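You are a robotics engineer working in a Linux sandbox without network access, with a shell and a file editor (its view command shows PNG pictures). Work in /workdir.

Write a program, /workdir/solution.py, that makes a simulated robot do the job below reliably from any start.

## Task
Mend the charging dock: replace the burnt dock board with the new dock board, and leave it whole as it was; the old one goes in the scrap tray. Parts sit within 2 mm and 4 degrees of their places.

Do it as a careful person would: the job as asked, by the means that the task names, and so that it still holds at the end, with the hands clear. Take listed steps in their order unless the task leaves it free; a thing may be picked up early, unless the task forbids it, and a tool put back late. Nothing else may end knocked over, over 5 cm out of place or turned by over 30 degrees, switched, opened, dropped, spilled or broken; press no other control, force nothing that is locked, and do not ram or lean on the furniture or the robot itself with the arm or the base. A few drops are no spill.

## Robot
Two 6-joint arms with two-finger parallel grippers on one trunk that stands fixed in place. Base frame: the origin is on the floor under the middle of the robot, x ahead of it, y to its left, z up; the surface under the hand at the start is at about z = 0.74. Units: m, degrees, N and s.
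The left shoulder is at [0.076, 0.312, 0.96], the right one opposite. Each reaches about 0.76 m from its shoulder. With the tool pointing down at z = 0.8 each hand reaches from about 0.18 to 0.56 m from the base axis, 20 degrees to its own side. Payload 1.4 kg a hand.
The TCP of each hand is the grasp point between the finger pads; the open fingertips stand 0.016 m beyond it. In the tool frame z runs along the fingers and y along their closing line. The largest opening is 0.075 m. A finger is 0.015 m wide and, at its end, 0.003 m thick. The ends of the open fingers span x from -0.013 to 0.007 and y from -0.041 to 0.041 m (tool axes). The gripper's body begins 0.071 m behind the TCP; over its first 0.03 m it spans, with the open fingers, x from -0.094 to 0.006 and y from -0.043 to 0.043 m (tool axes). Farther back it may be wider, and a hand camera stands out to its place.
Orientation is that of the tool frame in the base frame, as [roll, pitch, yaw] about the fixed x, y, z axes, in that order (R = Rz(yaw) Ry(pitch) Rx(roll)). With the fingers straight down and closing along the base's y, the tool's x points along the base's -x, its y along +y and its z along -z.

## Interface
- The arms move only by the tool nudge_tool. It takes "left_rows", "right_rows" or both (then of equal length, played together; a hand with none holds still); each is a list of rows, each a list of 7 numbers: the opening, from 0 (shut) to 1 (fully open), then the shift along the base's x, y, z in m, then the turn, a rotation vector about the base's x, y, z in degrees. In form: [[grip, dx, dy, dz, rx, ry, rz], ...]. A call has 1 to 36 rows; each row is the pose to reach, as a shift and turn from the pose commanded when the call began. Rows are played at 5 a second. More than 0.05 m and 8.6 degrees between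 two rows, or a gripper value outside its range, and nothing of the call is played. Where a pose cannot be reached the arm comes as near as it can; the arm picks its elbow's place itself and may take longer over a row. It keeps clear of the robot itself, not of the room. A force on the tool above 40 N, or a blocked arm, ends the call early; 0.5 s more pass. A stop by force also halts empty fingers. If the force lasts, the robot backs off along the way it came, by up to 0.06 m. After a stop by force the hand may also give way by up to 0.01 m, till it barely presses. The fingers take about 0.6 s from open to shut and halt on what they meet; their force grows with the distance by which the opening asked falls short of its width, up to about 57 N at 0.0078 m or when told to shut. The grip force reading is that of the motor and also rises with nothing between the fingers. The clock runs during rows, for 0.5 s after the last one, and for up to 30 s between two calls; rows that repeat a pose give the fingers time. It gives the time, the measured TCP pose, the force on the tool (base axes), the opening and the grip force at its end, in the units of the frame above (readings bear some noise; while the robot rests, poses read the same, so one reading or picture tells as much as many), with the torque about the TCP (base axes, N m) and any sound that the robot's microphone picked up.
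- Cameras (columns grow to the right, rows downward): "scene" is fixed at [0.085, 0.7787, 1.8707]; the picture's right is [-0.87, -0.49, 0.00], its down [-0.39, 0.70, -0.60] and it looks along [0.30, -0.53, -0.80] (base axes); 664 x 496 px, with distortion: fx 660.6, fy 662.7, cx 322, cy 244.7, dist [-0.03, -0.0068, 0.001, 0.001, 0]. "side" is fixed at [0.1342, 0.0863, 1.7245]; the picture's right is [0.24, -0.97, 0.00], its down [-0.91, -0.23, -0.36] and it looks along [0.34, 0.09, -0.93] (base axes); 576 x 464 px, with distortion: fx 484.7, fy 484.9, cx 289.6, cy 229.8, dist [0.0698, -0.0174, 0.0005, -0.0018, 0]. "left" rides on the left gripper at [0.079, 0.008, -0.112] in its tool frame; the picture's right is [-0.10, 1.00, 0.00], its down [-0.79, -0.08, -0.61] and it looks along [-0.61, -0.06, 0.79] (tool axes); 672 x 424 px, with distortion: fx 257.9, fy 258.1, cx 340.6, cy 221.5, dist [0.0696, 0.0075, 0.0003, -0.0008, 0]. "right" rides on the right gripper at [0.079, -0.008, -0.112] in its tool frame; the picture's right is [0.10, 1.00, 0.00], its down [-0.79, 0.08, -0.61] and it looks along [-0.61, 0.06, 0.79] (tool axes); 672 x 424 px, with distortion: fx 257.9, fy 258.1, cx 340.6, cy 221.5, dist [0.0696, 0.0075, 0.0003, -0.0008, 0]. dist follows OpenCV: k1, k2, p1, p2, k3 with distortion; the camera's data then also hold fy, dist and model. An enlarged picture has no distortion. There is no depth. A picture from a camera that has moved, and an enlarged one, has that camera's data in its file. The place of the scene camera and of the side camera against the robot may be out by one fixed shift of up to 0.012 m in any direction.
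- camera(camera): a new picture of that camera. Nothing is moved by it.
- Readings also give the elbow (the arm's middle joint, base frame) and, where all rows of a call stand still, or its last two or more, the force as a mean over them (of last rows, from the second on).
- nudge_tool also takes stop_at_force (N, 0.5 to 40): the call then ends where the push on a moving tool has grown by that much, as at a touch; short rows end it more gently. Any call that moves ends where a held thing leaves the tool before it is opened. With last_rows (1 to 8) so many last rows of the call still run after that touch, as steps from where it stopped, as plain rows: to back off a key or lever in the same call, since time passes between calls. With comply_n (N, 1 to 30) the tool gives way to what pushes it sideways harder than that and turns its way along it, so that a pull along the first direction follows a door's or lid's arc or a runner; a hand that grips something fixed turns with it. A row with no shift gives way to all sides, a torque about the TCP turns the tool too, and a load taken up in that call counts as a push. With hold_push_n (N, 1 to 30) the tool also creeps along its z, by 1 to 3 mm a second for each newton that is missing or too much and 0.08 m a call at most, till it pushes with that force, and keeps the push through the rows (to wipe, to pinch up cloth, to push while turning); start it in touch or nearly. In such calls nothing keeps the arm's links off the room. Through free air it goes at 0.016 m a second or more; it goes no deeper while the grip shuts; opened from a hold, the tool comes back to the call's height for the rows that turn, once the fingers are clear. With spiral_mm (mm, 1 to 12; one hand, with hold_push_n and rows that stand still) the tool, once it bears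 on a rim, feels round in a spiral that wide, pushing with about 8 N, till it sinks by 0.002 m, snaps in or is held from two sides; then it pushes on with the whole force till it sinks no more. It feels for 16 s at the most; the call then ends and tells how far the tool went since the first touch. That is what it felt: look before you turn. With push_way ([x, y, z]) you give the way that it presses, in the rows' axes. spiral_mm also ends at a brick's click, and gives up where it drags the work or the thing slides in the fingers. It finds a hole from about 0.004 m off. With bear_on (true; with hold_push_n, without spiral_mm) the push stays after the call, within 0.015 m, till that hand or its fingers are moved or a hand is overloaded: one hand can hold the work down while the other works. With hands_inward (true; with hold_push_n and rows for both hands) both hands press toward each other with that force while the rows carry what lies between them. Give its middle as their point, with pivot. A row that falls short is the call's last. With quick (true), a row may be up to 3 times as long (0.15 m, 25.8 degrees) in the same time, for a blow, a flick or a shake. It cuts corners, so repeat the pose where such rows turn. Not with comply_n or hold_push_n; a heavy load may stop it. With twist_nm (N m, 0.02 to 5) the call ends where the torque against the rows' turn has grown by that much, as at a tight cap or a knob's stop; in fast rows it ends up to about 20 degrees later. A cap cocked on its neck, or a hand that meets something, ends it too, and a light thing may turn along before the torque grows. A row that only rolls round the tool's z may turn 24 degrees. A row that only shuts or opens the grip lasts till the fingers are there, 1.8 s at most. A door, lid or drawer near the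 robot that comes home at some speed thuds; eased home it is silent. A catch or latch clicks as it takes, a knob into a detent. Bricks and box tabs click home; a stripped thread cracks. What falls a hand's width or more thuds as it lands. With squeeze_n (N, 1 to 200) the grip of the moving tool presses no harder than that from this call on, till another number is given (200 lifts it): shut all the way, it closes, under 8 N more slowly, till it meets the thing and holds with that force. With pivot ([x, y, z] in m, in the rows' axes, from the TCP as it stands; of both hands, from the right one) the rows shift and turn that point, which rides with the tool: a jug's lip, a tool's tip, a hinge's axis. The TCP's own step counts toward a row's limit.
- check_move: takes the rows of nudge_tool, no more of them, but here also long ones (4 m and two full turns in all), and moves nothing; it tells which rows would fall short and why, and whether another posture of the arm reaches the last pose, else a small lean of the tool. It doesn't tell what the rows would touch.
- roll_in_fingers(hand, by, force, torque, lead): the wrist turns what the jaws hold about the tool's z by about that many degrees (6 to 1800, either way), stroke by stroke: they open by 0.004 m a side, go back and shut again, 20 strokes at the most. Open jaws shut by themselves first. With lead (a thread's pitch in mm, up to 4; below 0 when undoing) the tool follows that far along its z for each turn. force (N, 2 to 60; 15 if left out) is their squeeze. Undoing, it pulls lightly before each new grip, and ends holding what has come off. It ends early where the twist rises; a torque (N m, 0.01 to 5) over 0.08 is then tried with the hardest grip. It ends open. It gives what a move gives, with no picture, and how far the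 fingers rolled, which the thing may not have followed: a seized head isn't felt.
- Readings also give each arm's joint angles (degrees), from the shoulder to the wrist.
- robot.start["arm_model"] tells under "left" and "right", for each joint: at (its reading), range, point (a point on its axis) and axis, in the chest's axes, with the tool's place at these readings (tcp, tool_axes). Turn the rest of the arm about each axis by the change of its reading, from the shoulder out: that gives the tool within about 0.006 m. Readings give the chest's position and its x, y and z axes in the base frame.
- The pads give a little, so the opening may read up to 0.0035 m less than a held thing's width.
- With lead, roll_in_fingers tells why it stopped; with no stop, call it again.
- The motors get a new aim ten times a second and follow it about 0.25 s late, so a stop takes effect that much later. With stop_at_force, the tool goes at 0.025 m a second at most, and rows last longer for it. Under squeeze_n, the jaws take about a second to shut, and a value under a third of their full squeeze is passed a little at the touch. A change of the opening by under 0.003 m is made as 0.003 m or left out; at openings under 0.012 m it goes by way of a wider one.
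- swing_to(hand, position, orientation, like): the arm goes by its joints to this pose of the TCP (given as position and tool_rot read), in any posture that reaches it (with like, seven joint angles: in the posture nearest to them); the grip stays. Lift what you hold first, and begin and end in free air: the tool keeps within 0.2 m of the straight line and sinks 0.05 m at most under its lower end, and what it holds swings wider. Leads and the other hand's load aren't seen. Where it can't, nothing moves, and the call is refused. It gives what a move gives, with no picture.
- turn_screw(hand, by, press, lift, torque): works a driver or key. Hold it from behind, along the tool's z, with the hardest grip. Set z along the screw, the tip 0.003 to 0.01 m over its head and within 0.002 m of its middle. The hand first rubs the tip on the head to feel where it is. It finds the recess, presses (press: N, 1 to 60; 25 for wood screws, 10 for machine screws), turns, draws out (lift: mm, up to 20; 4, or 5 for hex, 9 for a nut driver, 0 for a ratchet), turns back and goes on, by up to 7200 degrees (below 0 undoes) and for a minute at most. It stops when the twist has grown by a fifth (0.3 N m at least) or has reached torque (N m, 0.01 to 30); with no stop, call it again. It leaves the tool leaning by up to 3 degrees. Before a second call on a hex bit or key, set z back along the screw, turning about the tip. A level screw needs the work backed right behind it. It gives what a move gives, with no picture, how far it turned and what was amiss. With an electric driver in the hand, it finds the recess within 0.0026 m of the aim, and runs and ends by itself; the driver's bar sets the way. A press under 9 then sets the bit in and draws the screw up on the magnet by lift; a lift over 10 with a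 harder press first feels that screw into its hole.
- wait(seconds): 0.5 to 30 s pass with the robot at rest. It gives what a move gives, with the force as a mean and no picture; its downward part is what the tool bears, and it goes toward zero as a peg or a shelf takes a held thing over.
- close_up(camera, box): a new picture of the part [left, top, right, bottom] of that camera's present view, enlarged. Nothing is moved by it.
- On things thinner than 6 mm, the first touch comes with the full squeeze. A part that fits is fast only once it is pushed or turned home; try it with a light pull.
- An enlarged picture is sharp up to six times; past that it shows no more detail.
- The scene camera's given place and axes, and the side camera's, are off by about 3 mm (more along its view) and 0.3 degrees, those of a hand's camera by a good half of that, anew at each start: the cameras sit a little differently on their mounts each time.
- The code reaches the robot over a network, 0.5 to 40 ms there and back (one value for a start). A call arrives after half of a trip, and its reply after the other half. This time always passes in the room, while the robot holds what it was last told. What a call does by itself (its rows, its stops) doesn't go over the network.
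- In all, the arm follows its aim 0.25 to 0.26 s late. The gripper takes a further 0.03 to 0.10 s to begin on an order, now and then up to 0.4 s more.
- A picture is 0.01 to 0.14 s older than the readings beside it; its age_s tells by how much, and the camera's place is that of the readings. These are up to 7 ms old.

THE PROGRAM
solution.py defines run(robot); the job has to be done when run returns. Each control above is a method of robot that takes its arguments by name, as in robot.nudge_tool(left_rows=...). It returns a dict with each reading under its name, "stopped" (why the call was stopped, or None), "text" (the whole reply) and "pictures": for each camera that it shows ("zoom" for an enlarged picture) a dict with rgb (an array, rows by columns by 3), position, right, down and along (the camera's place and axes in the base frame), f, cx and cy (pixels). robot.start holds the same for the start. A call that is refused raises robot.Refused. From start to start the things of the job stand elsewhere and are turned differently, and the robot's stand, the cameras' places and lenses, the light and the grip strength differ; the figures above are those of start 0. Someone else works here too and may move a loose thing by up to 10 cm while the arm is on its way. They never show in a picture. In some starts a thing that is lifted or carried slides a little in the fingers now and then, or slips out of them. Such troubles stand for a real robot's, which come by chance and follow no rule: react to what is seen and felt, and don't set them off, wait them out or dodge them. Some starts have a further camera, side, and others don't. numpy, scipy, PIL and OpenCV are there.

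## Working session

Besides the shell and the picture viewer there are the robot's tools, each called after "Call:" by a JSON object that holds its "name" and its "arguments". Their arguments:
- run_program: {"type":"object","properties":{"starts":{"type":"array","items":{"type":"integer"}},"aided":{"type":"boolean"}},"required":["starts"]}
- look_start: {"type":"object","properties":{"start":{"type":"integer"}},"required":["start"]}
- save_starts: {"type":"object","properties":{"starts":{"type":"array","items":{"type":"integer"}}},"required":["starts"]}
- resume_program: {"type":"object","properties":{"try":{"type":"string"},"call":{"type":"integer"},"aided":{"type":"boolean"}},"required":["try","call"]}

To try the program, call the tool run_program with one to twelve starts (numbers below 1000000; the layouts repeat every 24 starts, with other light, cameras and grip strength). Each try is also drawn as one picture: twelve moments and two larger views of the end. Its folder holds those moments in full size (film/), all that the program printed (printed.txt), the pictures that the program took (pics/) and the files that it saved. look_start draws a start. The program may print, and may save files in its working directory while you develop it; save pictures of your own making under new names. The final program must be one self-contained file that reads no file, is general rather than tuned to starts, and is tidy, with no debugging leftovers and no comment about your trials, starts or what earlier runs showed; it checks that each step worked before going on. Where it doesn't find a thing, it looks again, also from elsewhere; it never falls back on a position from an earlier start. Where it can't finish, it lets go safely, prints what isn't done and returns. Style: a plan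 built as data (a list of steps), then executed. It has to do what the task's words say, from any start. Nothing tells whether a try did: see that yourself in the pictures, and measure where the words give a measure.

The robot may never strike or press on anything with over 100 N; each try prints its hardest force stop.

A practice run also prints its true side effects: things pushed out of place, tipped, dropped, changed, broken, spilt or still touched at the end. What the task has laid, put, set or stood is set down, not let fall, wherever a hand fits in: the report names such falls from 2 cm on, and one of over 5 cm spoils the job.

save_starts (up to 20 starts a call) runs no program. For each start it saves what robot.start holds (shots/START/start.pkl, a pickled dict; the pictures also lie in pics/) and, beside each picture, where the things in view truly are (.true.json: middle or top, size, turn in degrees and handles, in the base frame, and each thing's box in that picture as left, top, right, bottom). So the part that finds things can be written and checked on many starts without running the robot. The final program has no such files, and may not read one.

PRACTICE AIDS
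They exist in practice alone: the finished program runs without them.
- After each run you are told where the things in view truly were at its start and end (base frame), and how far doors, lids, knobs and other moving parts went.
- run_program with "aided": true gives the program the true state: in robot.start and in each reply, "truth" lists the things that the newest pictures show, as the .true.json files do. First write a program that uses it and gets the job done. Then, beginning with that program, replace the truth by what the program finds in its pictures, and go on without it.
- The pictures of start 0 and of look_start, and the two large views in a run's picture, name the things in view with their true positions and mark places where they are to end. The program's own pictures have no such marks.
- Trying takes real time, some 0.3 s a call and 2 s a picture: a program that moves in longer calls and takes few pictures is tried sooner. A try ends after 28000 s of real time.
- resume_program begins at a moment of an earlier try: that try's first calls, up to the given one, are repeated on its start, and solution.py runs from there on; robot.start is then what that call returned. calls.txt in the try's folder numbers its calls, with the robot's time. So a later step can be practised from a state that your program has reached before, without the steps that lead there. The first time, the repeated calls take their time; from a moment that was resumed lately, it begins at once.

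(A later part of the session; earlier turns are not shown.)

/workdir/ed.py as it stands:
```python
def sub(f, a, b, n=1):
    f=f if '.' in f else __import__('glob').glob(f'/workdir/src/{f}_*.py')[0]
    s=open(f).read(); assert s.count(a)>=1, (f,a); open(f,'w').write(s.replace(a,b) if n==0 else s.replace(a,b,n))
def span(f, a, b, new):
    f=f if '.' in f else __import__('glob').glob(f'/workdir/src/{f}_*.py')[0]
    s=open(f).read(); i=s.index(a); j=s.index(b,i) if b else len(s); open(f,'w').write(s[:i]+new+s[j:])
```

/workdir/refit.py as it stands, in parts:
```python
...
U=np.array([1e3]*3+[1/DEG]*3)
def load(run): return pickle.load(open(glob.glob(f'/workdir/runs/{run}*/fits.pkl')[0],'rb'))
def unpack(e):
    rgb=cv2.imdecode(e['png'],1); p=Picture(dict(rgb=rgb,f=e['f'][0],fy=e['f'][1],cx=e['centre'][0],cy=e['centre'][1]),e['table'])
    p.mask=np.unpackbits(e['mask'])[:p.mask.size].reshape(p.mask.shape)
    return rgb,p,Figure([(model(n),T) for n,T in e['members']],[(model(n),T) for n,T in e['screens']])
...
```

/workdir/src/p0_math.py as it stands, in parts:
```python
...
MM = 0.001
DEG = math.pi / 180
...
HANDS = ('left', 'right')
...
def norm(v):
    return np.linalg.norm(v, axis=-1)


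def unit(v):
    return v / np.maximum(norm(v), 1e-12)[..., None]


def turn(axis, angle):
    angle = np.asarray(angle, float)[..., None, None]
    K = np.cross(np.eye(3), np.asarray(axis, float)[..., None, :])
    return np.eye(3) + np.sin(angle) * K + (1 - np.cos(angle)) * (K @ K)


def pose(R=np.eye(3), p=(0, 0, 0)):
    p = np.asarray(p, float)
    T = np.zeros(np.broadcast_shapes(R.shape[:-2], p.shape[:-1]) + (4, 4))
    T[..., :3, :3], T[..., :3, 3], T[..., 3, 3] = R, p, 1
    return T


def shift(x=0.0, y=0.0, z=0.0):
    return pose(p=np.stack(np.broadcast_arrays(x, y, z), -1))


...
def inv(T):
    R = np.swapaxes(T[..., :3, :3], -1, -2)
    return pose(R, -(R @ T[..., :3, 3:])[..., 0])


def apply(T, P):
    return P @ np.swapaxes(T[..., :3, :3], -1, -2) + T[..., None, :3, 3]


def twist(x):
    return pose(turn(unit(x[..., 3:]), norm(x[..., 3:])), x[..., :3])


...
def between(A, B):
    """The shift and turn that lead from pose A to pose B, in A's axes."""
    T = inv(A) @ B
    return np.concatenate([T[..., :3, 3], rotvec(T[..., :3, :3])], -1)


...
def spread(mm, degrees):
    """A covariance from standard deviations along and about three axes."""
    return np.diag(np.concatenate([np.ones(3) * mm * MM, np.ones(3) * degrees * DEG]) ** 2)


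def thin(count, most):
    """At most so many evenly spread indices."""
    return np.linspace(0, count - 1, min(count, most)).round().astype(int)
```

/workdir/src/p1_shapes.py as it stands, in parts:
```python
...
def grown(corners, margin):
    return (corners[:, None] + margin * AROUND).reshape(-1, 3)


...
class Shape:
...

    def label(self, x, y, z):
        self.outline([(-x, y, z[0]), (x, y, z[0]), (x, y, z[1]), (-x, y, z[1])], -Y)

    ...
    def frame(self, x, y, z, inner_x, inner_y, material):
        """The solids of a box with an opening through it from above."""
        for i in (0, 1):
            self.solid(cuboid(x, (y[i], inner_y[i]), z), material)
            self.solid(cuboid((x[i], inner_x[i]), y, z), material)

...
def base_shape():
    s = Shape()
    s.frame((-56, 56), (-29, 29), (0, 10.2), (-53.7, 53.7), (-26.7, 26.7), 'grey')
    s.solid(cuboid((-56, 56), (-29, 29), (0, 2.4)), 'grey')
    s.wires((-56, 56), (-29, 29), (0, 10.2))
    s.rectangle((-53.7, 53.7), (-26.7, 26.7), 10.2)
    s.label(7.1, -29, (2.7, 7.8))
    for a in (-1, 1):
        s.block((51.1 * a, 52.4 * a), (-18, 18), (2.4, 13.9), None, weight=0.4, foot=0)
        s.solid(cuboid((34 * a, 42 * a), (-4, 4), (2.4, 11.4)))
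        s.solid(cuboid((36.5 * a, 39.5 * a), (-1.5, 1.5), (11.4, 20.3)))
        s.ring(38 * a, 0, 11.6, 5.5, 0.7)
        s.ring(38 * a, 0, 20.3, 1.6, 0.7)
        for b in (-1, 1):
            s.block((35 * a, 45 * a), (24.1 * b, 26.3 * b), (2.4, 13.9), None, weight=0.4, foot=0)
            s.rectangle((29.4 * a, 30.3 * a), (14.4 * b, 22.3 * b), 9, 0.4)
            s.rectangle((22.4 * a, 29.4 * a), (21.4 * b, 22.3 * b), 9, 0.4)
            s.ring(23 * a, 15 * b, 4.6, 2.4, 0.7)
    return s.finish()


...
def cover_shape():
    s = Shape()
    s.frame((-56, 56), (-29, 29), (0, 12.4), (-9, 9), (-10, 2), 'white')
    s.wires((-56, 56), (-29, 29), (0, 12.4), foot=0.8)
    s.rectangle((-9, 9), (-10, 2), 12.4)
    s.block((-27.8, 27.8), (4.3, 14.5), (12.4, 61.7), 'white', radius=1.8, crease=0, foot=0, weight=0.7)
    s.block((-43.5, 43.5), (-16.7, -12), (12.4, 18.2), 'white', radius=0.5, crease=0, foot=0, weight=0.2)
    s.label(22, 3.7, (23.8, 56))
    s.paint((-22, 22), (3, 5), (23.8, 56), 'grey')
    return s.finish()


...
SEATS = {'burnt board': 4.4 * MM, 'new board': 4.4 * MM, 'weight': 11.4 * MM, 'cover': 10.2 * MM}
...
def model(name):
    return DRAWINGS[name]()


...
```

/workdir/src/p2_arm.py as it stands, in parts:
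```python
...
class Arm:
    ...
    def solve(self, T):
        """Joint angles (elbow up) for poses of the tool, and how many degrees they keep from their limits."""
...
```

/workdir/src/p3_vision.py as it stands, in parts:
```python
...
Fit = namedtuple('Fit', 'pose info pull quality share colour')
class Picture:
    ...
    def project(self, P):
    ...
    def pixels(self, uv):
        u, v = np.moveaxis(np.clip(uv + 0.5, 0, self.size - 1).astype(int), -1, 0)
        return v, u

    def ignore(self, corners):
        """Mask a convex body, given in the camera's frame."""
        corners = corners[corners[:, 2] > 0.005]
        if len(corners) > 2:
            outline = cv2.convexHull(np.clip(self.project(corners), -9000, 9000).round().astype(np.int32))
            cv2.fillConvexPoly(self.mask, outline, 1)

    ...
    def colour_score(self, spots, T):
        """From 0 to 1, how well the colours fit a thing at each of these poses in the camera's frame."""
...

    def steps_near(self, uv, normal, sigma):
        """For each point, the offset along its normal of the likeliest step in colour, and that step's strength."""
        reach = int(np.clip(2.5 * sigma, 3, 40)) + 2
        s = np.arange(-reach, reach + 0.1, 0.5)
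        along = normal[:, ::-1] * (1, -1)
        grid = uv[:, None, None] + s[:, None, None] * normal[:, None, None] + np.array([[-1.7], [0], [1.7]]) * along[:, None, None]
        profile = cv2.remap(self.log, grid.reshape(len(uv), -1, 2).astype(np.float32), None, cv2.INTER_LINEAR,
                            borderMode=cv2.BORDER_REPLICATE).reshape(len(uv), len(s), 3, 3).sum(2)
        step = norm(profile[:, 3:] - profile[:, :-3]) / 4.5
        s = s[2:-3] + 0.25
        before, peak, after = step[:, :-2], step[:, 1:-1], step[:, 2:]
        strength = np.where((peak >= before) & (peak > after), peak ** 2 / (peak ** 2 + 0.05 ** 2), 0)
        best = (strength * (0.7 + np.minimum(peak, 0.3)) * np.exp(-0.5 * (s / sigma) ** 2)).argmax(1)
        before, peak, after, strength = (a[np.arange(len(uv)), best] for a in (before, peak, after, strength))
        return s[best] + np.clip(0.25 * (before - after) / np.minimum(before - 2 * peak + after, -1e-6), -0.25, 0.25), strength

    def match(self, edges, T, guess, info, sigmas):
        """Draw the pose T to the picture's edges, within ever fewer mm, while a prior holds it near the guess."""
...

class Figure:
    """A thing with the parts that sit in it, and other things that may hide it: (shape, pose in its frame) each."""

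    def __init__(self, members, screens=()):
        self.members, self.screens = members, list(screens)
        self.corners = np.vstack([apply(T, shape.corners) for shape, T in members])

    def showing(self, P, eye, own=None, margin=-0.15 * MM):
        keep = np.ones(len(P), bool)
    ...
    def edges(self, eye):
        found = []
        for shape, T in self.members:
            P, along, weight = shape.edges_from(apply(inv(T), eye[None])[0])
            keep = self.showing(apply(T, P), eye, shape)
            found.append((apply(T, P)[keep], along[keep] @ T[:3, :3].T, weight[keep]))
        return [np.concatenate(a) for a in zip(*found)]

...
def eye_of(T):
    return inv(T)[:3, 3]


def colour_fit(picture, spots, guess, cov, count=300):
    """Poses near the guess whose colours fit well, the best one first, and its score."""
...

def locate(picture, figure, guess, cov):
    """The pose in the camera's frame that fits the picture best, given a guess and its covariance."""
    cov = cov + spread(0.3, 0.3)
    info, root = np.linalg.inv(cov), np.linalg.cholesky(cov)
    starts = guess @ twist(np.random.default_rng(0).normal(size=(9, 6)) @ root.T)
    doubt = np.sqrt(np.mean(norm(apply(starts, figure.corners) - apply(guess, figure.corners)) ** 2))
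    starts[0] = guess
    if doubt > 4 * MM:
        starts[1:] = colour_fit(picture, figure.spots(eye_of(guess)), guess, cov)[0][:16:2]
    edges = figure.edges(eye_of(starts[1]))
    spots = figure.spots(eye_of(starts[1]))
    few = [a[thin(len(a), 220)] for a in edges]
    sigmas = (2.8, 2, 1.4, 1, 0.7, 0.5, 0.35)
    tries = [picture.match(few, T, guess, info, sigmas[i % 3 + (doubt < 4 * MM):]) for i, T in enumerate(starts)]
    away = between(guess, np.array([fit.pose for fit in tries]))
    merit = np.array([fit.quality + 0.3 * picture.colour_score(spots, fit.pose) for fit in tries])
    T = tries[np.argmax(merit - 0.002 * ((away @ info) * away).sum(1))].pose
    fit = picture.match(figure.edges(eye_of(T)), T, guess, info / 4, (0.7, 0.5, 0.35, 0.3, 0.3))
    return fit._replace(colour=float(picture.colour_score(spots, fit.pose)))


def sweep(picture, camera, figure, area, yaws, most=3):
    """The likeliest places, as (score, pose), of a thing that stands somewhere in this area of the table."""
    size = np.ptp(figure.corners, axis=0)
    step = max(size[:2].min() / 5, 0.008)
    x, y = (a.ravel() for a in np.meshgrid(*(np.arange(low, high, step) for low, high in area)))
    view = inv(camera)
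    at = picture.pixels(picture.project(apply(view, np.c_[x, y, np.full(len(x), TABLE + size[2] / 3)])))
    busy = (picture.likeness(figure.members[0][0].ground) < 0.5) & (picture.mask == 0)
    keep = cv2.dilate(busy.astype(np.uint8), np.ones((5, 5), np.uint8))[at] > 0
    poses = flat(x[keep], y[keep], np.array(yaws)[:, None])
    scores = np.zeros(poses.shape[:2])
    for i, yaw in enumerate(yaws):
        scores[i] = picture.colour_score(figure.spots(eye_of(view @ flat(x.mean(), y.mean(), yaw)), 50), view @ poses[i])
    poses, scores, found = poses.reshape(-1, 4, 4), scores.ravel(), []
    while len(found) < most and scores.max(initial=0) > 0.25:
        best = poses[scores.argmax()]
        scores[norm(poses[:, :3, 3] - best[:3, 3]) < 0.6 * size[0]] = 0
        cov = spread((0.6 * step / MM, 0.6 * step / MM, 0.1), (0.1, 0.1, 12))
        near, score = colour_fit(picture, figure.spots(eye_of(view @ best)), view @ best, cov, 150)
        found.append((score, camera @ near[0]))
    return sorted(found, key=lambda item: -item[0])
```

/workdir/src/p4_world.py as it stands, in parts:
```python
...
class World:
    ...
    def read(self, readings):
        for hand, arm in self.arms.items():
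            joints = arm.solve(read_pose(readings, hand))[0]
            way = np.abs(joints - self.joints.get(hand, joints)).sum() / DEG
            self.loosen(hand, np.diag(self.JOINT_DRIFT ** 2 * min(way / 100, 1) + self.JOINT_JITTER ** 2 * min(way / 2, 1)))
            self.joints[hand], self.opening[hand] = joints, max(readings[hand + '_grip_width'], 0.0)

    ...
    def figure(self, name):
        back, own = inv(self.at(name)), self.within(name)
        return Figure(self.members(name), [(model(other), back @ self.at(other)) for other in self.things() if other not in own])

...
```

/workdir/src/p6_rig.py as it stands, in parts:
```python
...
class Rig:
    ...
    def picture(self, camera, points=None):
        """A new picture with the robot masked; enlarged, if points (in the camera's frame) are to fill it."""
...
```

```bash
cd /workdir && python3 - <<'E'
from ed import *
sub('p3',"""        strength = np.where((peak >= before) & (peak > after), peak ** 2 / (peak ** 2 + 0.05 ** 2), 0)
""","""        clear = self.mask[self.pixels(uv[:, None] + s[:, None] * normal[:, None])] == 0
        strength = np.where((peak >= before) & (peak > after) & clear, peak ** 2 / (peak ** 2 + 0.05 ** 2), 0)
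""")
sub('p3',"""    fit = picture.match(figure.edges(eye_of(T)), T, guess, info / 4, (0.7, 0.5, 0.35, 0.3, 0.3))
    return fit._replace(colour=float(picture.colour_score(spots, fit.pose)))
""","""    edges, whole = figure.edges(eye_of(T)), Figure(figure.members).edges(eye_of(T))
    fit = picture.match(edges, T, guess, info / 4, (0.7, 0.5, 0.35, 0.3, 0.3))
    return fit._replace(colour=float(picture.colour_score(spots, fit.pose)), share=fit.share * edges[2].sum() / whole[2].sum())
""")
sub('p1',"""(-x, y, z[1])], -Y)""","""(-x, y, z[1])], -Y, weight)""")
sub('p1',"def label(self, x, y, z):","def label(self, x, y, z, weight=1.0):")
sub('p1',"s.label(7.1, -29, (2.7, 7.8))","s.label(7.1, -29, (2.7, 7.8), 2)")
E
cat > t14.py <<'E'
from refit import *
import copy
L=load('020')
H={'dock base':10.15}
def tp(t,h): return shift(*t['centre'])@pose(turn(Z,t['yaw']*DEG))@shift(z=-h*MM)
for e in L:
    if e['name']!='base' or e['pic']<79 or e['camera'] not in HANDS: continue
    rgb,p,fig=unpack(e)
    held=[(n,T) for n,T in e['screens'] if n in SEATS and norm(T[:2,3])<.03]
    if not held: continue
    n,T=held[0]
    old=locate(p,fig,e['guess'],e['cov'])
    for s in model(n).solids: p.ignore(apply(e['guess']@T,grown(s.corners,.8*MM)))
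    cov=e['cov']+spread((1,1,0),0)*(len(sys.argv)>1)
    f=locate(p,fig,e['guess'],cov)
    rel=(inv(f.pose)@e['guess']@T)
    tr=e['truth']; s=''
    if 'base' in tr and n in tr:
        hh={'cover':30.85,'weight':4,'new board':14.3}[n]
        B=tp(tr['base'],10.15); c=apply(inv(B),np.array([tr[n]['centre']]))[0]
        s=(apply(rel,np.array([[0,0,hh*MM]]))[0]-c)*1000
    print(e['pic'],n,f"h{(T[2,3]-SEATS[n])*1000:.0f} q{e['q']:.2f} {old.quality:.2f}>{f.quality:.2f} s{f.share:.2f}",between(e['guess'],f.pose)*U,'sd',np.sqrt(np.diag(np.linalg.inv(f.info+np.linalg.inv(spread((9,9,.3),(.3,.3,9))))))[[0,1,5]]*U[[0,1,5]],'err',s)
E
python3 t14.py
```

```text
79 new board h39 q0.67 0.68>0.67 s0.69 [-1.44 -0.92 -0.88  0.26  0.02  0.17] sd [0.07 0.05 0.07] err [2.34 0.85 0.16]
80 new board h34 q0.61 0.61>0.61 s0.71 [-0.11  0.14  0.18  0.3   0.    0.01] sd [0.07 0.05 0.06] err [ 1.57 -0.43 -0.51]
81 new board h17 q0.65 0.65>0.65 s0.69 [ 0.37 -0.55 -0.63  0.23 -0.09 -0.06] sd [0.07 0.05 0.06] err [ 0.48  0.14 -0.18]
82 new board h8 q0.68 0.68>0.68 s0.67 [0.05 0.09 0.38 0.17 0.09 0.04] sd [0.07 0.04 0.06] err [ 1.05 -0.95 -1.25]
83 new board h8 q0.67 0.67>0.67 s0.67 [ 0.51 -0.93  0.09  0.03  0.13 -0.1 ] sd [0.07 0.05 0.06] err [ 0.9   0.66 -0.42]
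84 new board h0 q0.68 0.68>0.67 s0.65 [ 1.01 -0.69 -0.39  0.04  0.   -0.23] sd [0.07 0.05 0.07] err [-0.3   0.58 -0.  ]
93 weight h38 q0.65 0.65>0.65 s0.36 [-0.84  1.16  1.79  0.04 -0.25  0.31] sd [0.08 0.07 0.1 ] err [ 1.77 -1.7  -2.06]
94 weight h34 q0.58 0.60>0.60 s0.34 [-1.53  1.73 -0.16 -0.01 -0.09  0.27] sd [0.07 0.08 0.09] err [ 1.89 -1.62  0.45]
95 weight h26 q0.56 0.56>0.54 s0.29 [ 0.61 -0.61 -0.15  0.1  -0.11  0.06] sd [0.08 0.09 0.1 ] err [0.23 0.26 0.76]
96 weight h18 q0.54 0.54>0.55 s0.34 [ 0.4   0.26  0.89  0.32 -0.25  0.03] sd [0.08 0.08 0.1 ] err [ 0.38 -0.53 -0.75]
97 weight h18 q0.53 0.55>0.55 s0.29 [ 0.63 -0.98 -0.22  0.05 -0.12 -0.06] sd [0.08 0.09 0.11] err [0.33 0.83 0.29]
98 weight h0 q0.55 0.56>0.60 s0.34 [ 0.16 -0.45 -0.58 -0.08 -0.17  0.09] sd [0.08 0.08 0.1 ] err [-0.42  0.08  0.98]
107 cover h37 q0.54 0.37>0.37 s0.35 [ 1.66  1.81 -3.54 -0.14 -0.4   0.  ] sd [0.14 0.09 0.11] err [-1.67 -2.54  4.39]
108 cover h34 q0.50 0.49>0.49 s0.29 [ 0.03 -0.09  0.35  0.56  0.2   0.04] sd [0.12 0.08 0.09] err [-1.09  0.98 -0.13]
109 cover h18 q0.41 0.42>0.45 s0.24 [ 0.86  0.21 -0.17  0.51  0.12  0.02] sd [0.2  0.09 0.1 ] err [-1.09  0.45  0.89]
122 cover h32 q0.42 0.42>0.42 s0.81 [ 4.64 -0.99 -7.64  1.18 -0.22  0.66] sd [0.29 0.23 0.12] err [8.82 1.   7.74]
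142 cover h35 q0.51 0.50>0.50 s0.28 [ 0.33  0.54  0.73  0.64  0.04 -0.09] sd [0.16 0.09 0.09] err [-1.08  1.09 -0.85]
143 cover h33 q0.51 0.51>0.51 s0.29 [-0.05  0.11  0.38  0.24  0.05  0.02] sd [0.12 0.08 0.09] err [-0.22  0.82 -0.59]
144 cover h19 q0.45 0.45>0.45 s0.25 [ 0.36  0.34 -0.17  0.43  0.12  0.09] sd [0.18 0.09 0.1 ] err [-1.1   1.1  -0.16]
145 cover h10 q0.63 0.37>0.39 s0.06 [ 0.05  0.12 -0.12  0.18  0.22  0.1 ] sd [0.26 0.11 0.15] err [-2.93 -0.79 -0.34]
146 cover h10 q0.52 0.47>0.46 s0.06 [ 0.59  0.33 -0.06  0.06 -0.01  0.07] sd [0.49 0.11 0.17] err [-3.68 -2.46 -0.3 ]
147 cover h6 q0.61 0.62>0.64 s0.26 [-3.95 -2.74 -0.21 -0.43  0.57  0.2 ] sd [0.13 0.08 0.09] err [2.8  3.12 0.47]
148 cover h9 q0.64 0.63>0.63 s0.27 [ 0.25 -0.85  0.54 -0.16 -0.1  -0.02] sd [0.12 0.08 0.09] err [-0.68  1.66 -0.38]
149 cover h10 q0.53 0.42>0.49 s0.11 [ 0.19 -0.17 -0.25  0.03 -0.12  0.05] sd [0.23 0.1  0.12] err [-0.41 -0.75 -0.16]
150 cover h10 q0.63 0.40>0.40 s0.06 [-0.56 -1.01 -0.49 -0.07  0.04  0.2 ] sd [0.33 0.1  0.14] err [-1.82 -0.24 -1.03]
151 cover h1 q0.73 0.54>0.35 s0.00 [-0.22 -1.48 -0.25 -0.17  0.08 -0.01] sd [1.43 0.35 4.34] err [ 0.3  -0.1  -1.26]
152 cover h11 q0.65 0.35>0.33 s0.00 [ 0.95  0.6   0.15  0.09 -0.15  0.  ] sd [0.7  0.63 5.82] err [-1.27 -4.41 -1.55]
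153 cover h11 q0.46 0.65>0.69 s0.26 [-0.08 -5.12 -1.17 -0.77  0.35  0.01] sd [0.13 0.08 0.08] err [ 0.89  3.02 -1.09]
154 cover h10 q0.57 0.51>0.49 s0.16 [-1.49 -1.05 -0.41 -0.39  0.05 -0.15] sd [0.35 0.1  0.11] err [ 3.86 -0.9  -0.34]
155 cover h7 q0.68 0.56>0.38 s0.06 [ 0.3  -0.73  0.24 -0.02  0.06  0.19] sd [0.25 0.11 0.15] err [ 0.42 -0.67  0.25]
156 cover h10 q0.69 0.36>0.36 s0.01 [ 0.76 -0.09  0.01  0.03 -0.04 -0.01] sd [0.67 0.88 6.78] err [ 1.06 -3.72  1.52]
157 cover h12 q0.58 0.40>0.39 s0.26 [-2.52 -2.17 -1.16 -0.94  0.46  0.05] sd [0.27 0.09 0.1 ] err [ 4.03 -1.26  3.22]
158 cover h10 q0.56 0.51>0.51 s0.17 [-1.34 -2.7   1.03 -0.08  0.25 -0.03] sd [0.38 0.1  0.1 ] err [3.38 0.43 0.14]
159 cover h7 q0.58 0.53>0.55 s0.16 [ 0.21  0.38  0.18 -0.13 -0.11  0.02] sd [0.7  0.1  0.11] err [ 1.62 -2.42  0.87]
160 cover h10 q0.55 0.52>0.52 s0.16 [ 0.22 -0.6   0.04 -0.53 -0.06  0.01] sd [0.26 0.1  0.11] err [ 0.74 -2.74  1.3 ]
161 cover h10 q0.57 0.52>0.54 s0.16 [ 0.91 -0.21  0.72 -0.27 -0.2  -0.22] sd [0.25 0.1  0.1 ] err [ 0.84 -2.34  1.52]
162 cover h8 q0.61 0.58>0.59 s0.26 [-1.76 -1.76  0.57 -0.    0.22  0.07] sd [0.36 0.09 0.09] err [4.65 1.33 1.1 ]
174 cover h35 q0.56 0.53>0.53 s0.25 [ 4.16  1.22  2.09  1.84  0.24 -0.05] sd [0.17 0.09 0.09] err [-4.4   1.42 -2.07]
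175 cover h33 q0.54 0.54>0.53 s0.27 [-0.76  0.8   0.29  0.68  0.32  0.13] sd [0.12 0.08 0.09] err [-0.09  1.31 -0.5 ]
176 cover h18 q0.45 0.44>0.45 s0.26 [-0.06 -0.03 -0.03  0.56  0.13  0.01] sd [0.16 0.09 0.1 ] err [-0.65  1.14  0.3 ]
177 cover h11 q0.62 0.45>0.42 s0.00 [-0.46 -0.5  -0.12 -0.08  0.06 -0.01] sd [1.07 0.34 3.86] err [ 0.67 -1.53  0.04]
178 cover h10 q0.55 0.53>0.67 s0.04 [ 0.83  2.97  0.38  0.44 -0.23  0.25] sd [4.8  0.11 0.17] err [-1.19 -3.75 -0.39]
179 cover h1 q0.69 0.46>0.29 s0.01 [-1.34 -1.41 -0.38 -0.22  0.17  0.04] sd [0.73 0.36 4.13] err [ 0.91 -0.82  0.01]
180 cover h9 q0.77 0.37>0.44 s0.00 [-0.79 -2.19 -0.45 -0.27  0.17 -0.03] sd [0.78 0.35 3.92] err [ 0.07 -0.78  0.14]
181 cover h10 q0.63 0.40>0.40 s0.25 [-2.04 -2.32  0.3  -0.52  0.18 -0.03] sd [0.37 0.1  0.1 ] err [ 3.08 -0.01  0.04]
182 cover h10 q0.58 0.55>0.55 s0.26 [-1.55 -1.48 -0.62  0.06  0.22  0.08] sd [0.35 0.1  0.1 ] err [3.06 1.59 0.98]
183 cover h6 q0.69 0.69>0.38 s0.06 [ 3.05  0.37  0.22  0.3  -0.49 -0.06] sd [0.36 0.11 0.15] err [-2.78 -2.93  2.2 ]
184 cover h12 q0.59 0.54>0.55 s0.16 [-0.18 -0.04  0.1  -0.28 -0.1  -0.02] sd [0.42 0.1  0.11] err [ 1.06 -2.92  2.35]
185 cover h10 q0.62 0.42>0.42 s0.24 [-0.95 -1.3   0.44 -0.61  0.21 -0.09] sd [0.25 0.1  0.1 ] err [ 2.61 -2.53  2.81]
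186 cover h10 q0.59 0.55>0.55 s0.16 [-0.05  0.62  0.14 -0.06 -0.12 -0.05] sd [0.48 0.1  0.11] err [ 1.79 -3.9   3.31]
187 cover h9 q0.61 0.55>0.56 s0.16 [-1.52  0.07 -0.22 -0.03  0.13  0.04] sd [0.38 0.1  0.11] err [ 2.15 -2.67  2.87]
188 cover h10 q0.54 0.52>0.50 s0.01 [ 0.75 -0.36 -0.06  0.02 -0.03 -0.  ] sd [0.52 0.4  5.1 ] err [-1.4  -3.53  3.19]
189 cover h9 q0.56 0.51>0.52 s0.06 [-0.16 -0.79  0.06 -0.11  0.09 -0.02] sd [0.31 0.1  0.15] err [-1.63 -6.77  2.28]
190 cover h9 q0.56 0.49>0.50 s0.06 [-1.34 -1.93 -0.33 -0.33  0.2   0.05] sd [0.48 0.1  0.15] err [-1.68 -6.28  1.8 ]
191 cover h7 q0.62 0.51>0.34 s0.00 [ 1.19  0.58  0.18  0.11 -0.15  0.04] sd [0.91 0.63 6.86] err [ -4.4  -10.16   1.09]
192 cover h10 q0.62 0.29>0.21 s0.00 [-0.38 -0.56 -0.18 -0.06  0.06 -0.01] sd [1.26 0.53 6.8 ] err [-4.49 -8.13  1.44]
193 cover h10 q0.66 0.24>0.17 s0.00 [-0.16  0.36  0.08  0.04  0.01  0.  ] sd [3.81 0.62 7.52] err [-4.18 -9.61  0.52]
194 cover h10 q0.56 0.51>0.52 s0.06 [-1.74 -2.27 -0.35 -0.38  0.29 -0.11] sd [0.65 0.1  0.15] err [-2.74 -5.2   1.16]
195 cover h7 q0.55 0.48>0.52 s0.06 [-0.93 -1.2  -0.52 -0.15  0.17 -0.15] sd [0.47 0.1  0.15] err [-2.96 -4.47  1.14]
207 cover h32 q0.46 0.53>0.24 s0.15 [ 0.27  2.75  3.63  0.18 -0.38 -0.19] sd [0.44 0.13 0.2 ] err [ 0.31 -1.25 -3.29]
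208 cover h34 q0.53 0.53>0.47 s0.19 [-1.27  0.96  0.29  0.07 -0.23  0.09] sd [0.21 0.08 0.1 ] err [ 1.35  0.23 -0.01]
209 cover h19 q0.55 0.51>0.17 s0.05 [-0.45 -1.4   0.23 -0.38 -0.   -0.04] sd [0.4  0.18 0.34] err [-0.07  0.44 -0.74]
210 cover h11 q0.51 0.51>0.52 s0.27 [-2.69 -2.2  -1.09 -0.66  0.37  0.19] sd [0.28 0.08 0.08] err [3.5  1.89 1.28]
211 cover h10 q0.67 0.48>0.43 s0.07 [ 1.65 -0.5   0.03  0.05 -0.29  0.01] sd [0.24 0.09 0.15] err [-1.08 -0.33  0.81]
212 cover h3 q0.57 0.56>0.36 s0.00 [-0.24  0.3   0.02  0.02 -0.    0.05] sd [1.12 0.34 4.06] err [ 0.49 -1.17  0.56]
221 cover h37 q0.51 0.51>0.51 s0.47 [-0.51 -3.06  1.28 -1.62 -0.   -0.04] sd [0.09 0.09 0.11] err [ 0.48  1.07 -0.92]
222 cover h34 q0.50 0.43>0.43 s0.39 [-0.29  0.26  0.17  1.3   0.63  0.28] sd [0.09 0.09 0.1 ] err [-0.82  3.17 -0.79]
223 cover h18 q0.47 0.44>0.44 s0.26 [ 1.45 -0.95  0.16  0.51  0.14 -0.3 ] sd [0.15 0.11 0.11] err [-1.7   2.95 -0.64]
224 cover h9 q0.67 0.45>0.37 s0.06 [-0.73  0.87 -0.12  0.45 -0.1   0.09] sd [0.34 0.13 0.2 ] err [-2.32 -1.47 -0.63]
225 cover h10 q0.67 0.45>0.45 s0.26 [-0.75  0.79 -2.04  3.56 -0.5  -0.24] sd [0.2  0.09 0.1 ] err [0.72 4.48 1.02]
226 cover h3 q0.61 0.54>0.59 s0.06 [-0.46  0.84  0.16  2.48  0.06  0.13] sd [0.23 0.11 0.15] err [ 0.3   0.02 -0.64]
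227 cover h10 q0.57 0.41>0.42 s0.07 [ 0.16 -0.06  0.24  0.11 -0.15 -0.07] sd [0.19 0.14 0.17] err [-1.34 -2.02 -0.22]
228 cover h11 q0.57 0.57>0.58 s0.26 [-0.95 -1.89  0.43  1.08 -0.08 -0.06] sd [0.13 0.1  0.11] err [0.59 2.6  0.69]
229 cover h9 q0.67 0.47>0.37 s0.06 [ 0.56 -0.3   0.26  0.23 -0.31 -0.06] sd [0.21 0.13 0.17] err [-2.07 -1.97 -0.65]
230 cover h5 q0.62 0.65>0.66 s0.09 [-0.07 -0.51 -0.24 -0.01  0.01  0.02] sd [0.46 0.12 0.15] err [-2.1  -1.69 -1.25]
231 cover h14 q0.59 0.58>0.61 s0.25 [-2.83 -2.27 -0.95  0.39  0.46  0.2 ] sd [0.11 0.1  0.11] err [2.14 2.4  0.44]
232 cover h11 q0.59 0.51>0.52 s0.06 [ 0.99  2.21  0.39  0.44 -0.16 -0.23] sd [0.54 0.12 0.16] err [-0.77 -3.66  0.55]
233 cover h10 q0.60 0.59>0.60 s0.24 [-0.06 -1.45  0.87  0.45 -0.09 -0.02] sd [0.18 0.11 0.11] err [-0.26  1.39  1.07]
234 cover h1 q0.63 0.44>0.25 s0.00 [-0.82 -1.66 -0.41 -0.22  0.14 -0.01] sd [1.31 0.41 5.55] err [-3.85 -1.59 -0.58]
235 cover h12 q0.41 0.38>0.41 s0.07 [-0.94 -1.   -0.4  -0.17  0.18  0.02] sd [0.35 0.13 0.17] err [-3.5  -2.19  0.63]
```

```bash
cd /workdir && ls -la runs/*/fits.pkl; du -sh runs; df -h /workdir | tail -1
cat > t15.py <<'E'
from refit import *
L=load('020')
e=[e for e in L if e['pic']==int(sys.argv[1]) and e['name']=='base'][0]
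rgb,p,fig=unpack(e)
T=e['fit']
im=cv2.resize(rgb[:,:,::-1],None,fx=4,fy=4,interpolation=cv2.INTER_CUBIC)
im=(255*(im/255.)**.45).astype(np.uint8)
uv=p.project(apply(T,fig.edges(eye_of(T))[0]))
for q in uv: cv2.circle(im,tuple(int(v) for v in (q+.5)*4),1,(0,0,255),-1)
uv*=4; a=np.maximum(uv.min(0)-40,0).astype(int); b=(uv.max(0)+40).astype(int)
cv2.imwrite('v/a.png',im[a[1]:b[1],a[0]:b[0]])
E
python3 t15.py 82
```

```text
-rw-r--r-- 1 agent agent 15897987 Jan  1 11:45 runs/016_start11/fits.pkl
-rw-r--r-- 1 agent agent  7173802 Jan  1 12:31 runs/017_start11/fits.pkl
-rw-r--r-- 1 agent agent 17644286 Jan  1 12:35 runs/018_start11/fits.pkl
-rw-r--r-- 1 agent agent  2223233 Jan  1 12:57 runs/019_start11/fits.pkl
-rw-r--r-- 1 agent agent 87716485 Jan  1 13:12 runs/020_start11/fits.pkl
571M	runs
/dev/vda        252G  2.3G   79G   3% /
```

View /workdir/v/a.png

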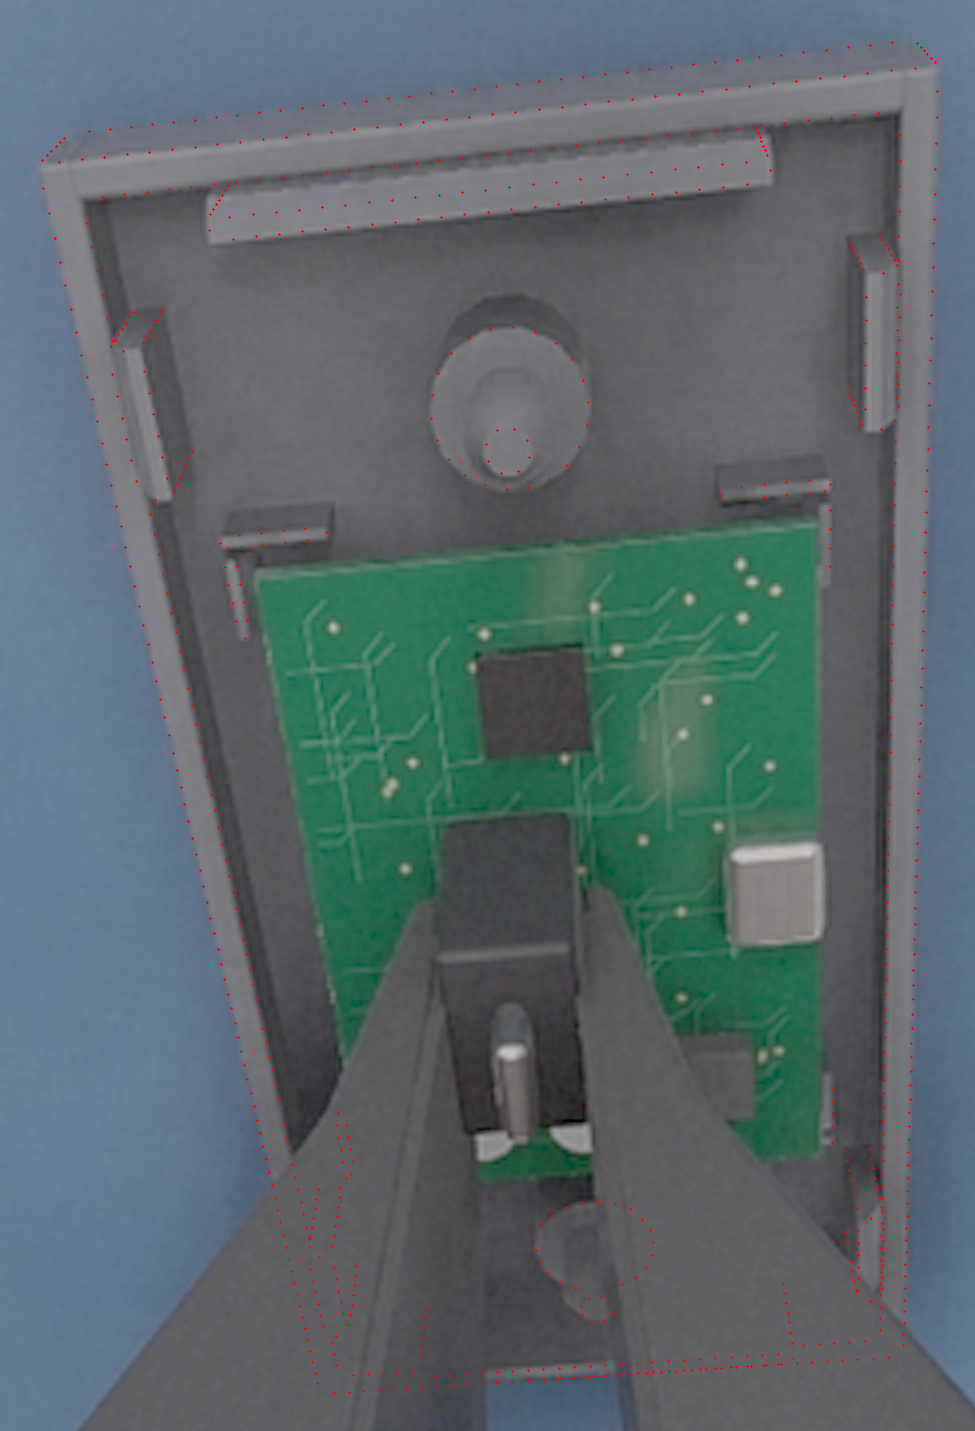

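```bash
cd /workdir && cp src/p3_vision.py /tmp/p3_old.py && python3 - <<'E'
from ed import *
span('p3',"    def steps_near(","class Figure:",'''    def track(self, edges, T):
        """For the edge points in clear view: pixel, normal, weight, and how they move along the normal with the pose."""
        Q = apply(T, edges[0])
        uv = self.project(Q)
        keep = (Q[:, 2] > 0.02) & (self.mask[self.pixels(uv)] == 0)
        P, along, weight, Q, uv = (a[keep] for a in (*edges, Q, uv))
        slope = np.stack([self.project(Q + 1e-5 * T[:3, i]) - uv for i in range(3)], 2) / 1e-5
        normal = unit((slope @ along[..., None])[..., 0])[:, ::-1] * (1, -1)
        rate = (normal[:, None] @ slope)[:, 0]
        return uv, normal, weight, np.hstack([rate, np.cross(P, rate)])

    def steps(self, uv, normal, reach):
        """Offsets along the points' normals, and the size and strength (0 to 1) of the steps in colour there."""
        s = np.arange(-int(reach) - 2, int(reach) + 2.1, 0.5)
        along = normal[:, ::-1] * (1, -1)
        grid = uv[:, None, None] + s[:, None, None] * normal[:, None, None] + np.array([[-1.7], [0], [1.7]]) * along[:, None, None]
        profile = cv2.remap(self.log, grid.reshape(len(uv), -1, 2).astype(np.float32), None, cv2.INTER_LINEAR,
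                            borderMode=cv2.BORDER_REPLICATE).reshape(len(uv), len(s), 3, 3).sum(2)
        step = norm(profile[:, 3:] - profile[:, :-3]) / 4.5
        s = s[2:-3] + 0.25
        before, peak, after = step[:, :-2], step[:, 1:-1], step[:, 2:]
        clear = self.mask[self.pixels(uv[:, None] + s[:, None] * normal[:, None])] == 0
        strength = np.where((peak >= before) & (peak > after) & clear, peak ** 2 / (peak ** 2 + 0.05 ** 2), 0)
        return s + np.clip(0.25 * (before - after) / np.minimum(before - 2 * peak + after, -1e-6), -0.25, 0.25), peak, strength

    def scan(self, edges, guess, cov):
        """Poses near the guess, the best one first, at which many edges lie on steps in colour."""
        uv, normal, weight, J = self.track(edges, guess)
        if len(uv) < 8:
            return guess[None]
        random, root = np.random.default_rng(0), np.linalg.cholesky(cov)
        J, weight = J @ root, weight / weight.sum()
        strength = self.steps(uv, normal, np.clip(3 * norm(J).max(), 3, 70))[2]
        z, places = 1.2 * random.normal(size=(1000, 6)), np.arange(strength.shape[1])
        for width in np.maximum(np.geomspace(max(0.3 * norm(J).mean(), 1.0), 0.2 * self.f[0] / guess[2, 3] * MM, 5), 0.8):
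            near = np.max([np.roll(strength, k, 1) * math.exp(-(k / width) ** 2 / 8) for k in range(-int(4 * width), int(4 * width) + 1)], 0)
            at = np.clip(2 * z @ J.T + len(places) / 2, 0, len(places) - 1).astype(int)
            best = z[np.argsort(0.003 * (z ** 2).sum(1) - near[np.arange(len(J)), at] @ weight)[:25]]
            scatter = np.linalg.cholesky(np.linalg.inv(3 * np.eye(6) + 3 * J.T @ (weight[:, None] * J) / width ** 2))
            z = np.vstack([best, np.repeat(best, 20, 0) + random.normal(size=(500, 6)) @ scatter.T])
        return guess @ twist(best @ root.T)

    def match(self, edges, T, guess, info, sigmas):
        """Draw the pose T to the picture's edges, within ever fewer mm, while a prior holds it near the guess."""
        scale = self.f[0] / max(T[2, 3], 0.03) * MM
        for sigma in sigmas:
            uv, normal, weight, J = self.track(edges, T)
            if len(uv) < 8:
                return Fit(T, np.zeros((6, 6)), np.zeros(6), 0.0, 0.0, 0.0)
            width = max(sigma * scale, 0.8)
            offset, size, strength = self.steps(uv, normal, np.clip(2.5 * width, 3, 40))
            best = np.arange(len(uv)), (strength * (0.7 + np.minimum(size, 0.3)) * np.exp(-0.5 * (offset / width) ** 2)).argmax(1)
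            offset, strength, away, x = offset[best], strength[best], between(guess, T), np.zeros(6)
            for _ in range(3):
                agree = weight * strength / (1 + ((offset - J @ x) / (0.7 * width)) ** 2) ** 2
                trust = agree / (12 * ((0.1 * scale) ** 2 + 0.25 ** 2))
                H = J.T @ (trust[:, None] * J)
                x = np.linalg.solve(H + info, J.T @ (trust * offset) - info @ away)
            T = T @ twist(x)
        return Fit(T, H, info @ (away + x), agree.sum() / (weight.sum() + 3), weight.sum() / edges[2].sum(), 0.0)


''')
span('p3',"def locate(","def sweep(",'''def locate(picture, figure, guess, cov):
    """The pose in the camera's frame that fits the picture best, given a guess and its covariance."""
    cov = cov + spread(0.3, 0.3)
    info, root = np.linalg.inv(cov), np.linalg.cholesky(cov)
    doubt = norm(norm(apply(guess @ twist(root.T), figure.corners) - apply(guess, figure.corners)).mean(1))
    centres = [guess]
    if doubt > 4 * MM:
        centres += list(colour_fit(picture, figure.spots(eye_of(guess)), guess, cov)[0][:12:4])
    edges, spots = figure.edges(eye_of(centres[-1])), figure.spots(eye_of(centres[-1]))
    few = [a[thin(len(a), 220)] for a in edges]
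    near = cov * min(3 * MM / doubt, 1) ** 2
    tries = [picture.match(few, T, guess, info, (2, 1.4, 1, 0.7, 0.5, 0.35)) for T in centres]
    tries += [picture.match(few, T, guess, info, (0.7, 0.5, 0.35))
              for centre, around in zip(centres, (cov, near)) for T in picture.scan(few, centre, around)[::12]]
    away = between(guess, np.array([fit.pose for fit in tries]))
    merit = np.array([fit.quality + 0.3 * picture.colour_score(spots, fit.pose) for fit in tries])
    T = tries[np.argmax(merit - 0.002 * ((away @ info) * away).sum(1))].pose
    edges, whole = figure.edges(eye_of(T)), Figure(figure.members).edges(eye_of(T))
    fit = picture.match(edges, T, guess, info / 4, (0.7, 0.5, 0.35, 0.3, 0.3))
    return fit._replace(colour=float(picture.colour_score(spots, fit.pose)), share=fit.share * edges[2].sum() / whole[2].sum())


''')
E
cat > t16.py <<'E'
from refit import *
import time
old={}; 
for f in ['src/p0_math.py','src/p1_shapes.py','/tmp/p3_old.py']: exec(open(f).read(),old)
L=load(sys.argv[1]); rng=np.random.default_rng(1)
lo,hi,st=map(int,sys.argv[2:5]); bad=[0,0]; n=0; tt=[0,0]
for e in L[lo:hi:st]:
    if not e['good'] or e['name'] in('leaflet','rest','stamp'): continue
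    rgb,p,fig=unpack(e)
    po=old['Picture'](dict(rgb=rgb,f=e['f'][0],fy=e['f'][1],cx=e['centre'][0],cy=e['centre'][1]),e['table']); po.mask=p.mask
    T=e['fit']; row=[]
    for cov in (spread(1.2,.7),spread(2.5,2),spread((6,6,2),(2,2,6))):
        g=T@twist(np.linalg.cholesky(cov)@rng.normal(size=6)*1.2)
        for k,(loc,pp) in enumerate(((old['locate'],po),(locate,p))):
            t=time.time(); f=loc(pp,fig,g,cov); tt[k]+=time.time()-t
            d=norm(apply(f.pose,fig.corners)-apply(T,fig.corners)).mean()*1000
            miss=f.quality<e['q']-.06 and d>.8; bad[k]+=miss; row.append(f"{f.quality:.2f}/{d:.1f}{'*' if miss else ' '}")
        n+=1
    if '*' in ''.join(row): print(e['pic'],e['name'],f"{e['q']:.2f}",*row)
print(n,bad,np.array(tt)/n)
E
python3 t16.py 020 0 150 2
```

```text
28 base 0.74 0.73/0.1  0.73/0.1  0.73/0.1  0.73/0.1  0.73/0.0  0.55/2.9*
48 base 0.60 0.46/1.5* 0.60/0.1  0.60/0.0  0.61/0.0  0.60/0.0  0.61/0.0 
49 base 0.62 0.62/0.0  0.63/0.0  0.42/3.0* 0.63/0.0  0.62/0.0  0.63/0.0 
77 new board 0.71 0.62/0.9* 0.71/0.1  0.71/0.1  0.71/0.1  0.72/0.1  0.71/0.1 
79 new board 0.64 0.43/6.2* 0.63/0.2  0.46/5.1* 0.64/0.0  0.63/0.1  0.63/0.1 
82 new board 0.66 0.67/0.1  0.67/0.1  0.67/0.2  0.67/0.2  0.67/0.2  0.38/3.1*
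84 new board 0.67 0.68/0.1  0.67/0.1  0.67/0.1  0.67/0.1  0.56/1.5* 0.56/1.5*
85 base 0.53 0.31/2.8* 0.52/0.0  0.52/0.1  0.52/0.1  0.52/0.0  0.51/0.0 
93 base 0.65 0.36/4.1* 0.49/3.4* 0.50/4.5* 0.54/4.9* 0.65/0.1  0.65/0.1 
94 base 0.58 0.42/2.2* 0.60/0.3  0.60/0.2  0.60/0.2  0.60/0.2  0.60/0.2 
95 base 0.56 0.40/2.2* 0.57/0.2  0.56/0.1  0.56/0.1  0.56/0.1  0.56/0.1 
96 base 0.54 0.55/0.2  0.55/0.2  0.55/0.1  0.55/0.1  0.20/5.3* 0.46/5.9*
98 base 0.55 0.35/2.7* 0.57/0.5  0.47/4.1* 0.49/1.0* 0.56/0.2  0.50/2.5 
105 cover 0.67 0.67/0.0  0.67/0.0  0.67/0.0  0.67/0.0  0.39/3.1* 0.67/0.0 
152 cover 0.79 0.79/0.0  0.79/0.0  0.40/4.2* 0.79/0.0  0.79/0.0  0.79/0.0 
216 [np.int64(16), np.int64(7)] [0.2  0.22]
```

```bash
cd /workdir && python3 - <<'E'
from ed import *
span('p3',"def locate(","def sweep(",'''def locate(picture, figure, guess, cov):
    """The pose in the camera's frame that fits the picture best, given a guess and its covariance."""
    cov = cov + spread(0.3, 0.3)
    info, root = np.linalg.inv(cov), np.linalg.cholesky(cov)
    doubt = norm(norm(apply(guess @ twist(root.T), figure.corners) - apply(guess, figure.corners)).mean(1))
    centres = [guess]
    if doubt > 4 * MM:
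        centres += list(colour_fit(picture, figure.spots(eye_of(guess)), guess, cov)[0][:12:4])
    spots = figure.spots(eye_of(centres[-1]))
    few = [a[thin(len(a), 220)] for a in figure.edges(eye_of(centres[-1]))]
    tries = [picture.match(few, T, guess, info, (2, 1.4, 1, 0.7, 0.5, 0.35)) for T in centres]

    def merit(fit):
        away = between(guess, fit.pose)
        return fit.quality + 0.3 * picture.colour_score(spots, fit.pose) - 0.002 * away @ info @ away

    for reach in (doubt, 4 * MM, 2 * MM):
        centre = guess if reach is doubt else max(tries, key=merit).pose
        starts = picture.scan(few, centre, cov * min(reach / doubt, 1.5) ** 2)[::12]
        tries = [max(tries, key=merit)] + [picture.match(few, T, guess, info, (0.7, 0.5, 0.35)) for T in starts]
    T = max(tries, key=merit).pose
    edges, whole = figure.edges(eye_of(T)), Figure(figure.members).edges(eye_of(T))
    fit = picture.match(edges, T, guess, info / 4, (0.7, 0.5, 0.35, 0.3, 0.3))
    return fit._replace(colour=float(picture.colour_score(spots, fit.pose)), share=fit.share * edges[2].sum() / whole[2].sum())


''')
sub('p1',"""    s.frame((-56, 56), (-29, 29), (0, 12.4), (-9, 9), (-10, 2), 'white')
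""","""    s.frame((-56, 56), (-29, 29), (0, 10.4), (-53.7, 53.7), (-26.7, 26.7), 'white')
    s.frame((-56, 56), (-29, 29), (10.4, 12.4), (-9, 9), (-10, 2), 'white')
""")
E
python3 t16.py 020 0 150 2;  python3 t16.py 020 1 150 2
```

```text
28 base 0.74 0.73/0.1  0.73/0.1  0.73/0.1  0.73/0.1  0.73/0.0  0.58/2.5*
48 base 0.60 0.46/1.5* 0.60/0.1  0.60/0.0  0.61/0.0  0.60/0.0  0.61/0.0 
49 base 0.62 0.62/0.0  0.63/0.0  0.42/3.0* 0.63/0.0  0.62/0.0  0.62/0.0 
77 new board 0.71 0.62/0.9* 0.71/0.1  0.71/0.1  0.71/0.1  0.72/0.1  0.71/0.1 
79 new board 0.64 0.43/6.2* 0.62/0.2  0.46/5.1* 0.64/0.0  0.63/0.1  0.50/5.7*
82 new board 0.66 0.67/0.1  0.67/0.1  0.67/0.2  0.67/0.2  0.67/0.2  0.46/9.9*
84 new board 0.67 0.68/0.1  0.67/0.1  0.67/0.1  0.67/0.1  0.56/1.5* 0.56/1.5*
85 base 0.53 0.31/2.8* 0.52/0.0  0.52/0.1  0.52/0.1  0.52/0.0  0.52/0.0 
93 base 0.65 0.36/4.1* 0.65/0.0  0.50/4.5* 0.55/4.7* 0.65/0.1  0.65/0.1 
94 base 0.58 0.42/2.2* 0.60/0.3  0.60/0.2  0.60/0.2  0.60/0.2  0.60/0.2 
95 base 0.56 0.40/2.2* 0.57/0.2  0.56/0.1  0.56/0.1  0.56/0.1  0.56/0.1 
96 base 0.54 0.55/0.2  0.55/0.2  0.55/0.1  0.55/0.1  0.20/5.3* 0.45/4.8*
98 base 0.55 0.35/2.7* 0.57/0.5  0.47/4.1* 0.58/0.5  0.56/0.2  0.56/0.2 
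152 cover 0.79 0.79/0.0  0.79/0.0  0.40/4.2* 0.79/0.0  0.79/0.0  0.79/0.0 
216 [np.int64(15), np.int64(6)] [0.21 0.3 ]
27 base 0.78 0.77/0.1  0.77/0.1  0.77/0.2  0.77/0.2  0.77/0.1  0.61/2.3*
51 burnt board 0.69 0.69/0.0  0.69/0.0  0.69/0.1  0.69/0.0  0.50/3.3* 0.52/6.2*
61 burnt board 0.57 0.54/0.3  0.53/0.7  0.57/0.1  0.57/0.1  0.48/4.5* 0.49/5.3*
78 new board 0.73 0.63/0.8* 0.73/0.1  0.73/0.0  0.73/0.0  0.73/0.0  0.73/0.0 
81 base 0.65 0.65/0.1  0.65/0.1  0.65/0.1  0.65/0.1  0.50/6.2* 0.50/6.2*
82 base 0.68 0.68/0.2  0.68/0.2  0.68/0.1  0.68/0.1  0.46/5.2* 0.44/4.5*
84 base 0.68 0.38/5.3* 0.68/0.1  0.68/0.1  0.68/0.1  0.68/0.0  0.68/0.0 
93 weight 0.68 0.28/5.1* 0.68/0.0  0.68/0.0  0.68/0.0  0.68/0.0  0.68/0.0 
107 base 0.54 0.55/0.6  0.55/0.7  0.29/2.7* 0.58/1.3  0.26/4.2* 0.48/6.5*
142 base 0.51 0.51/0.8  0.51/0.8  0.50/0.5  0.50/2.0  0.25/6.0* 0.49/4.9 
144 base 0.45 0.41/1.9  0.45/0.3  0.44/2.0  0.44/1.9  0.42/5.1  0.37/2.0*
145 base 0.63 0.36/1.1* 0.38/3.0* 0.35/3.2* 0.33/4.6* 0.44/5.4* 0.58/3.4 
146 base 0.52 0.39/3.0* 0.57/2.6  0.36/4.6* 0.24/5.7* 0.40/6.6* 0.56/4.2 
148 base 0.64 0.63/0.1  0.63/0.1  0.55/2.2* 0.58/6.6* 0.60/2.6  0.62/0.0 
149 base 0.53 0.59/2.3  0.59/2.3  0.48/3.6  0.48/3.4  0.56/6.2  0.45/3.4*
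150 base 0.63 0.45/3.3* 0.55/3.2* 0.37/2.4* 0.58/2.7  0.29/4.0* 0.45/6.8*
151 base 0.73 0.40/3.9* 0.52/4.6* 0.50/3.1* 0.56/3.3* 0.49/3.1* 0.58/4.0*
152 base 0.65 0.36/3.1* 0.36/3.1* 0.18/6.6* 0.23/5.8* 0.24/29.6* 0.24/29.6*
154 base 0.57 0.51/1.6  0.51/1.3  0.52/5.2  0.48/5.4* 0.47/2.8* 0.51/5.2*
155 base 0.68 0.32/2.2* 0.54/1.9* 0.41/4.4* 0.47/3.4* 0.43/2.8* 0.59/3.7*
156 base 0.69 0.44/2.8* 0.49/2.3* 0.34/5.6* 0.19/6.0* 0.30/7.1* 0.31/7.0*
157 base 0.58 0.41/1.5* 0.60/3.6  0.66/3.9  0.65/3.6  0.66/3.9  0.66/3.9 
158 base 0.56 0.42/4.2* 0.57/3.3  0.58/4.0  0.58/4.0  0.58/4.0  0.59/4.1 
219 [np.int64(35), np.int64(28)] [0.16 0.17]
```

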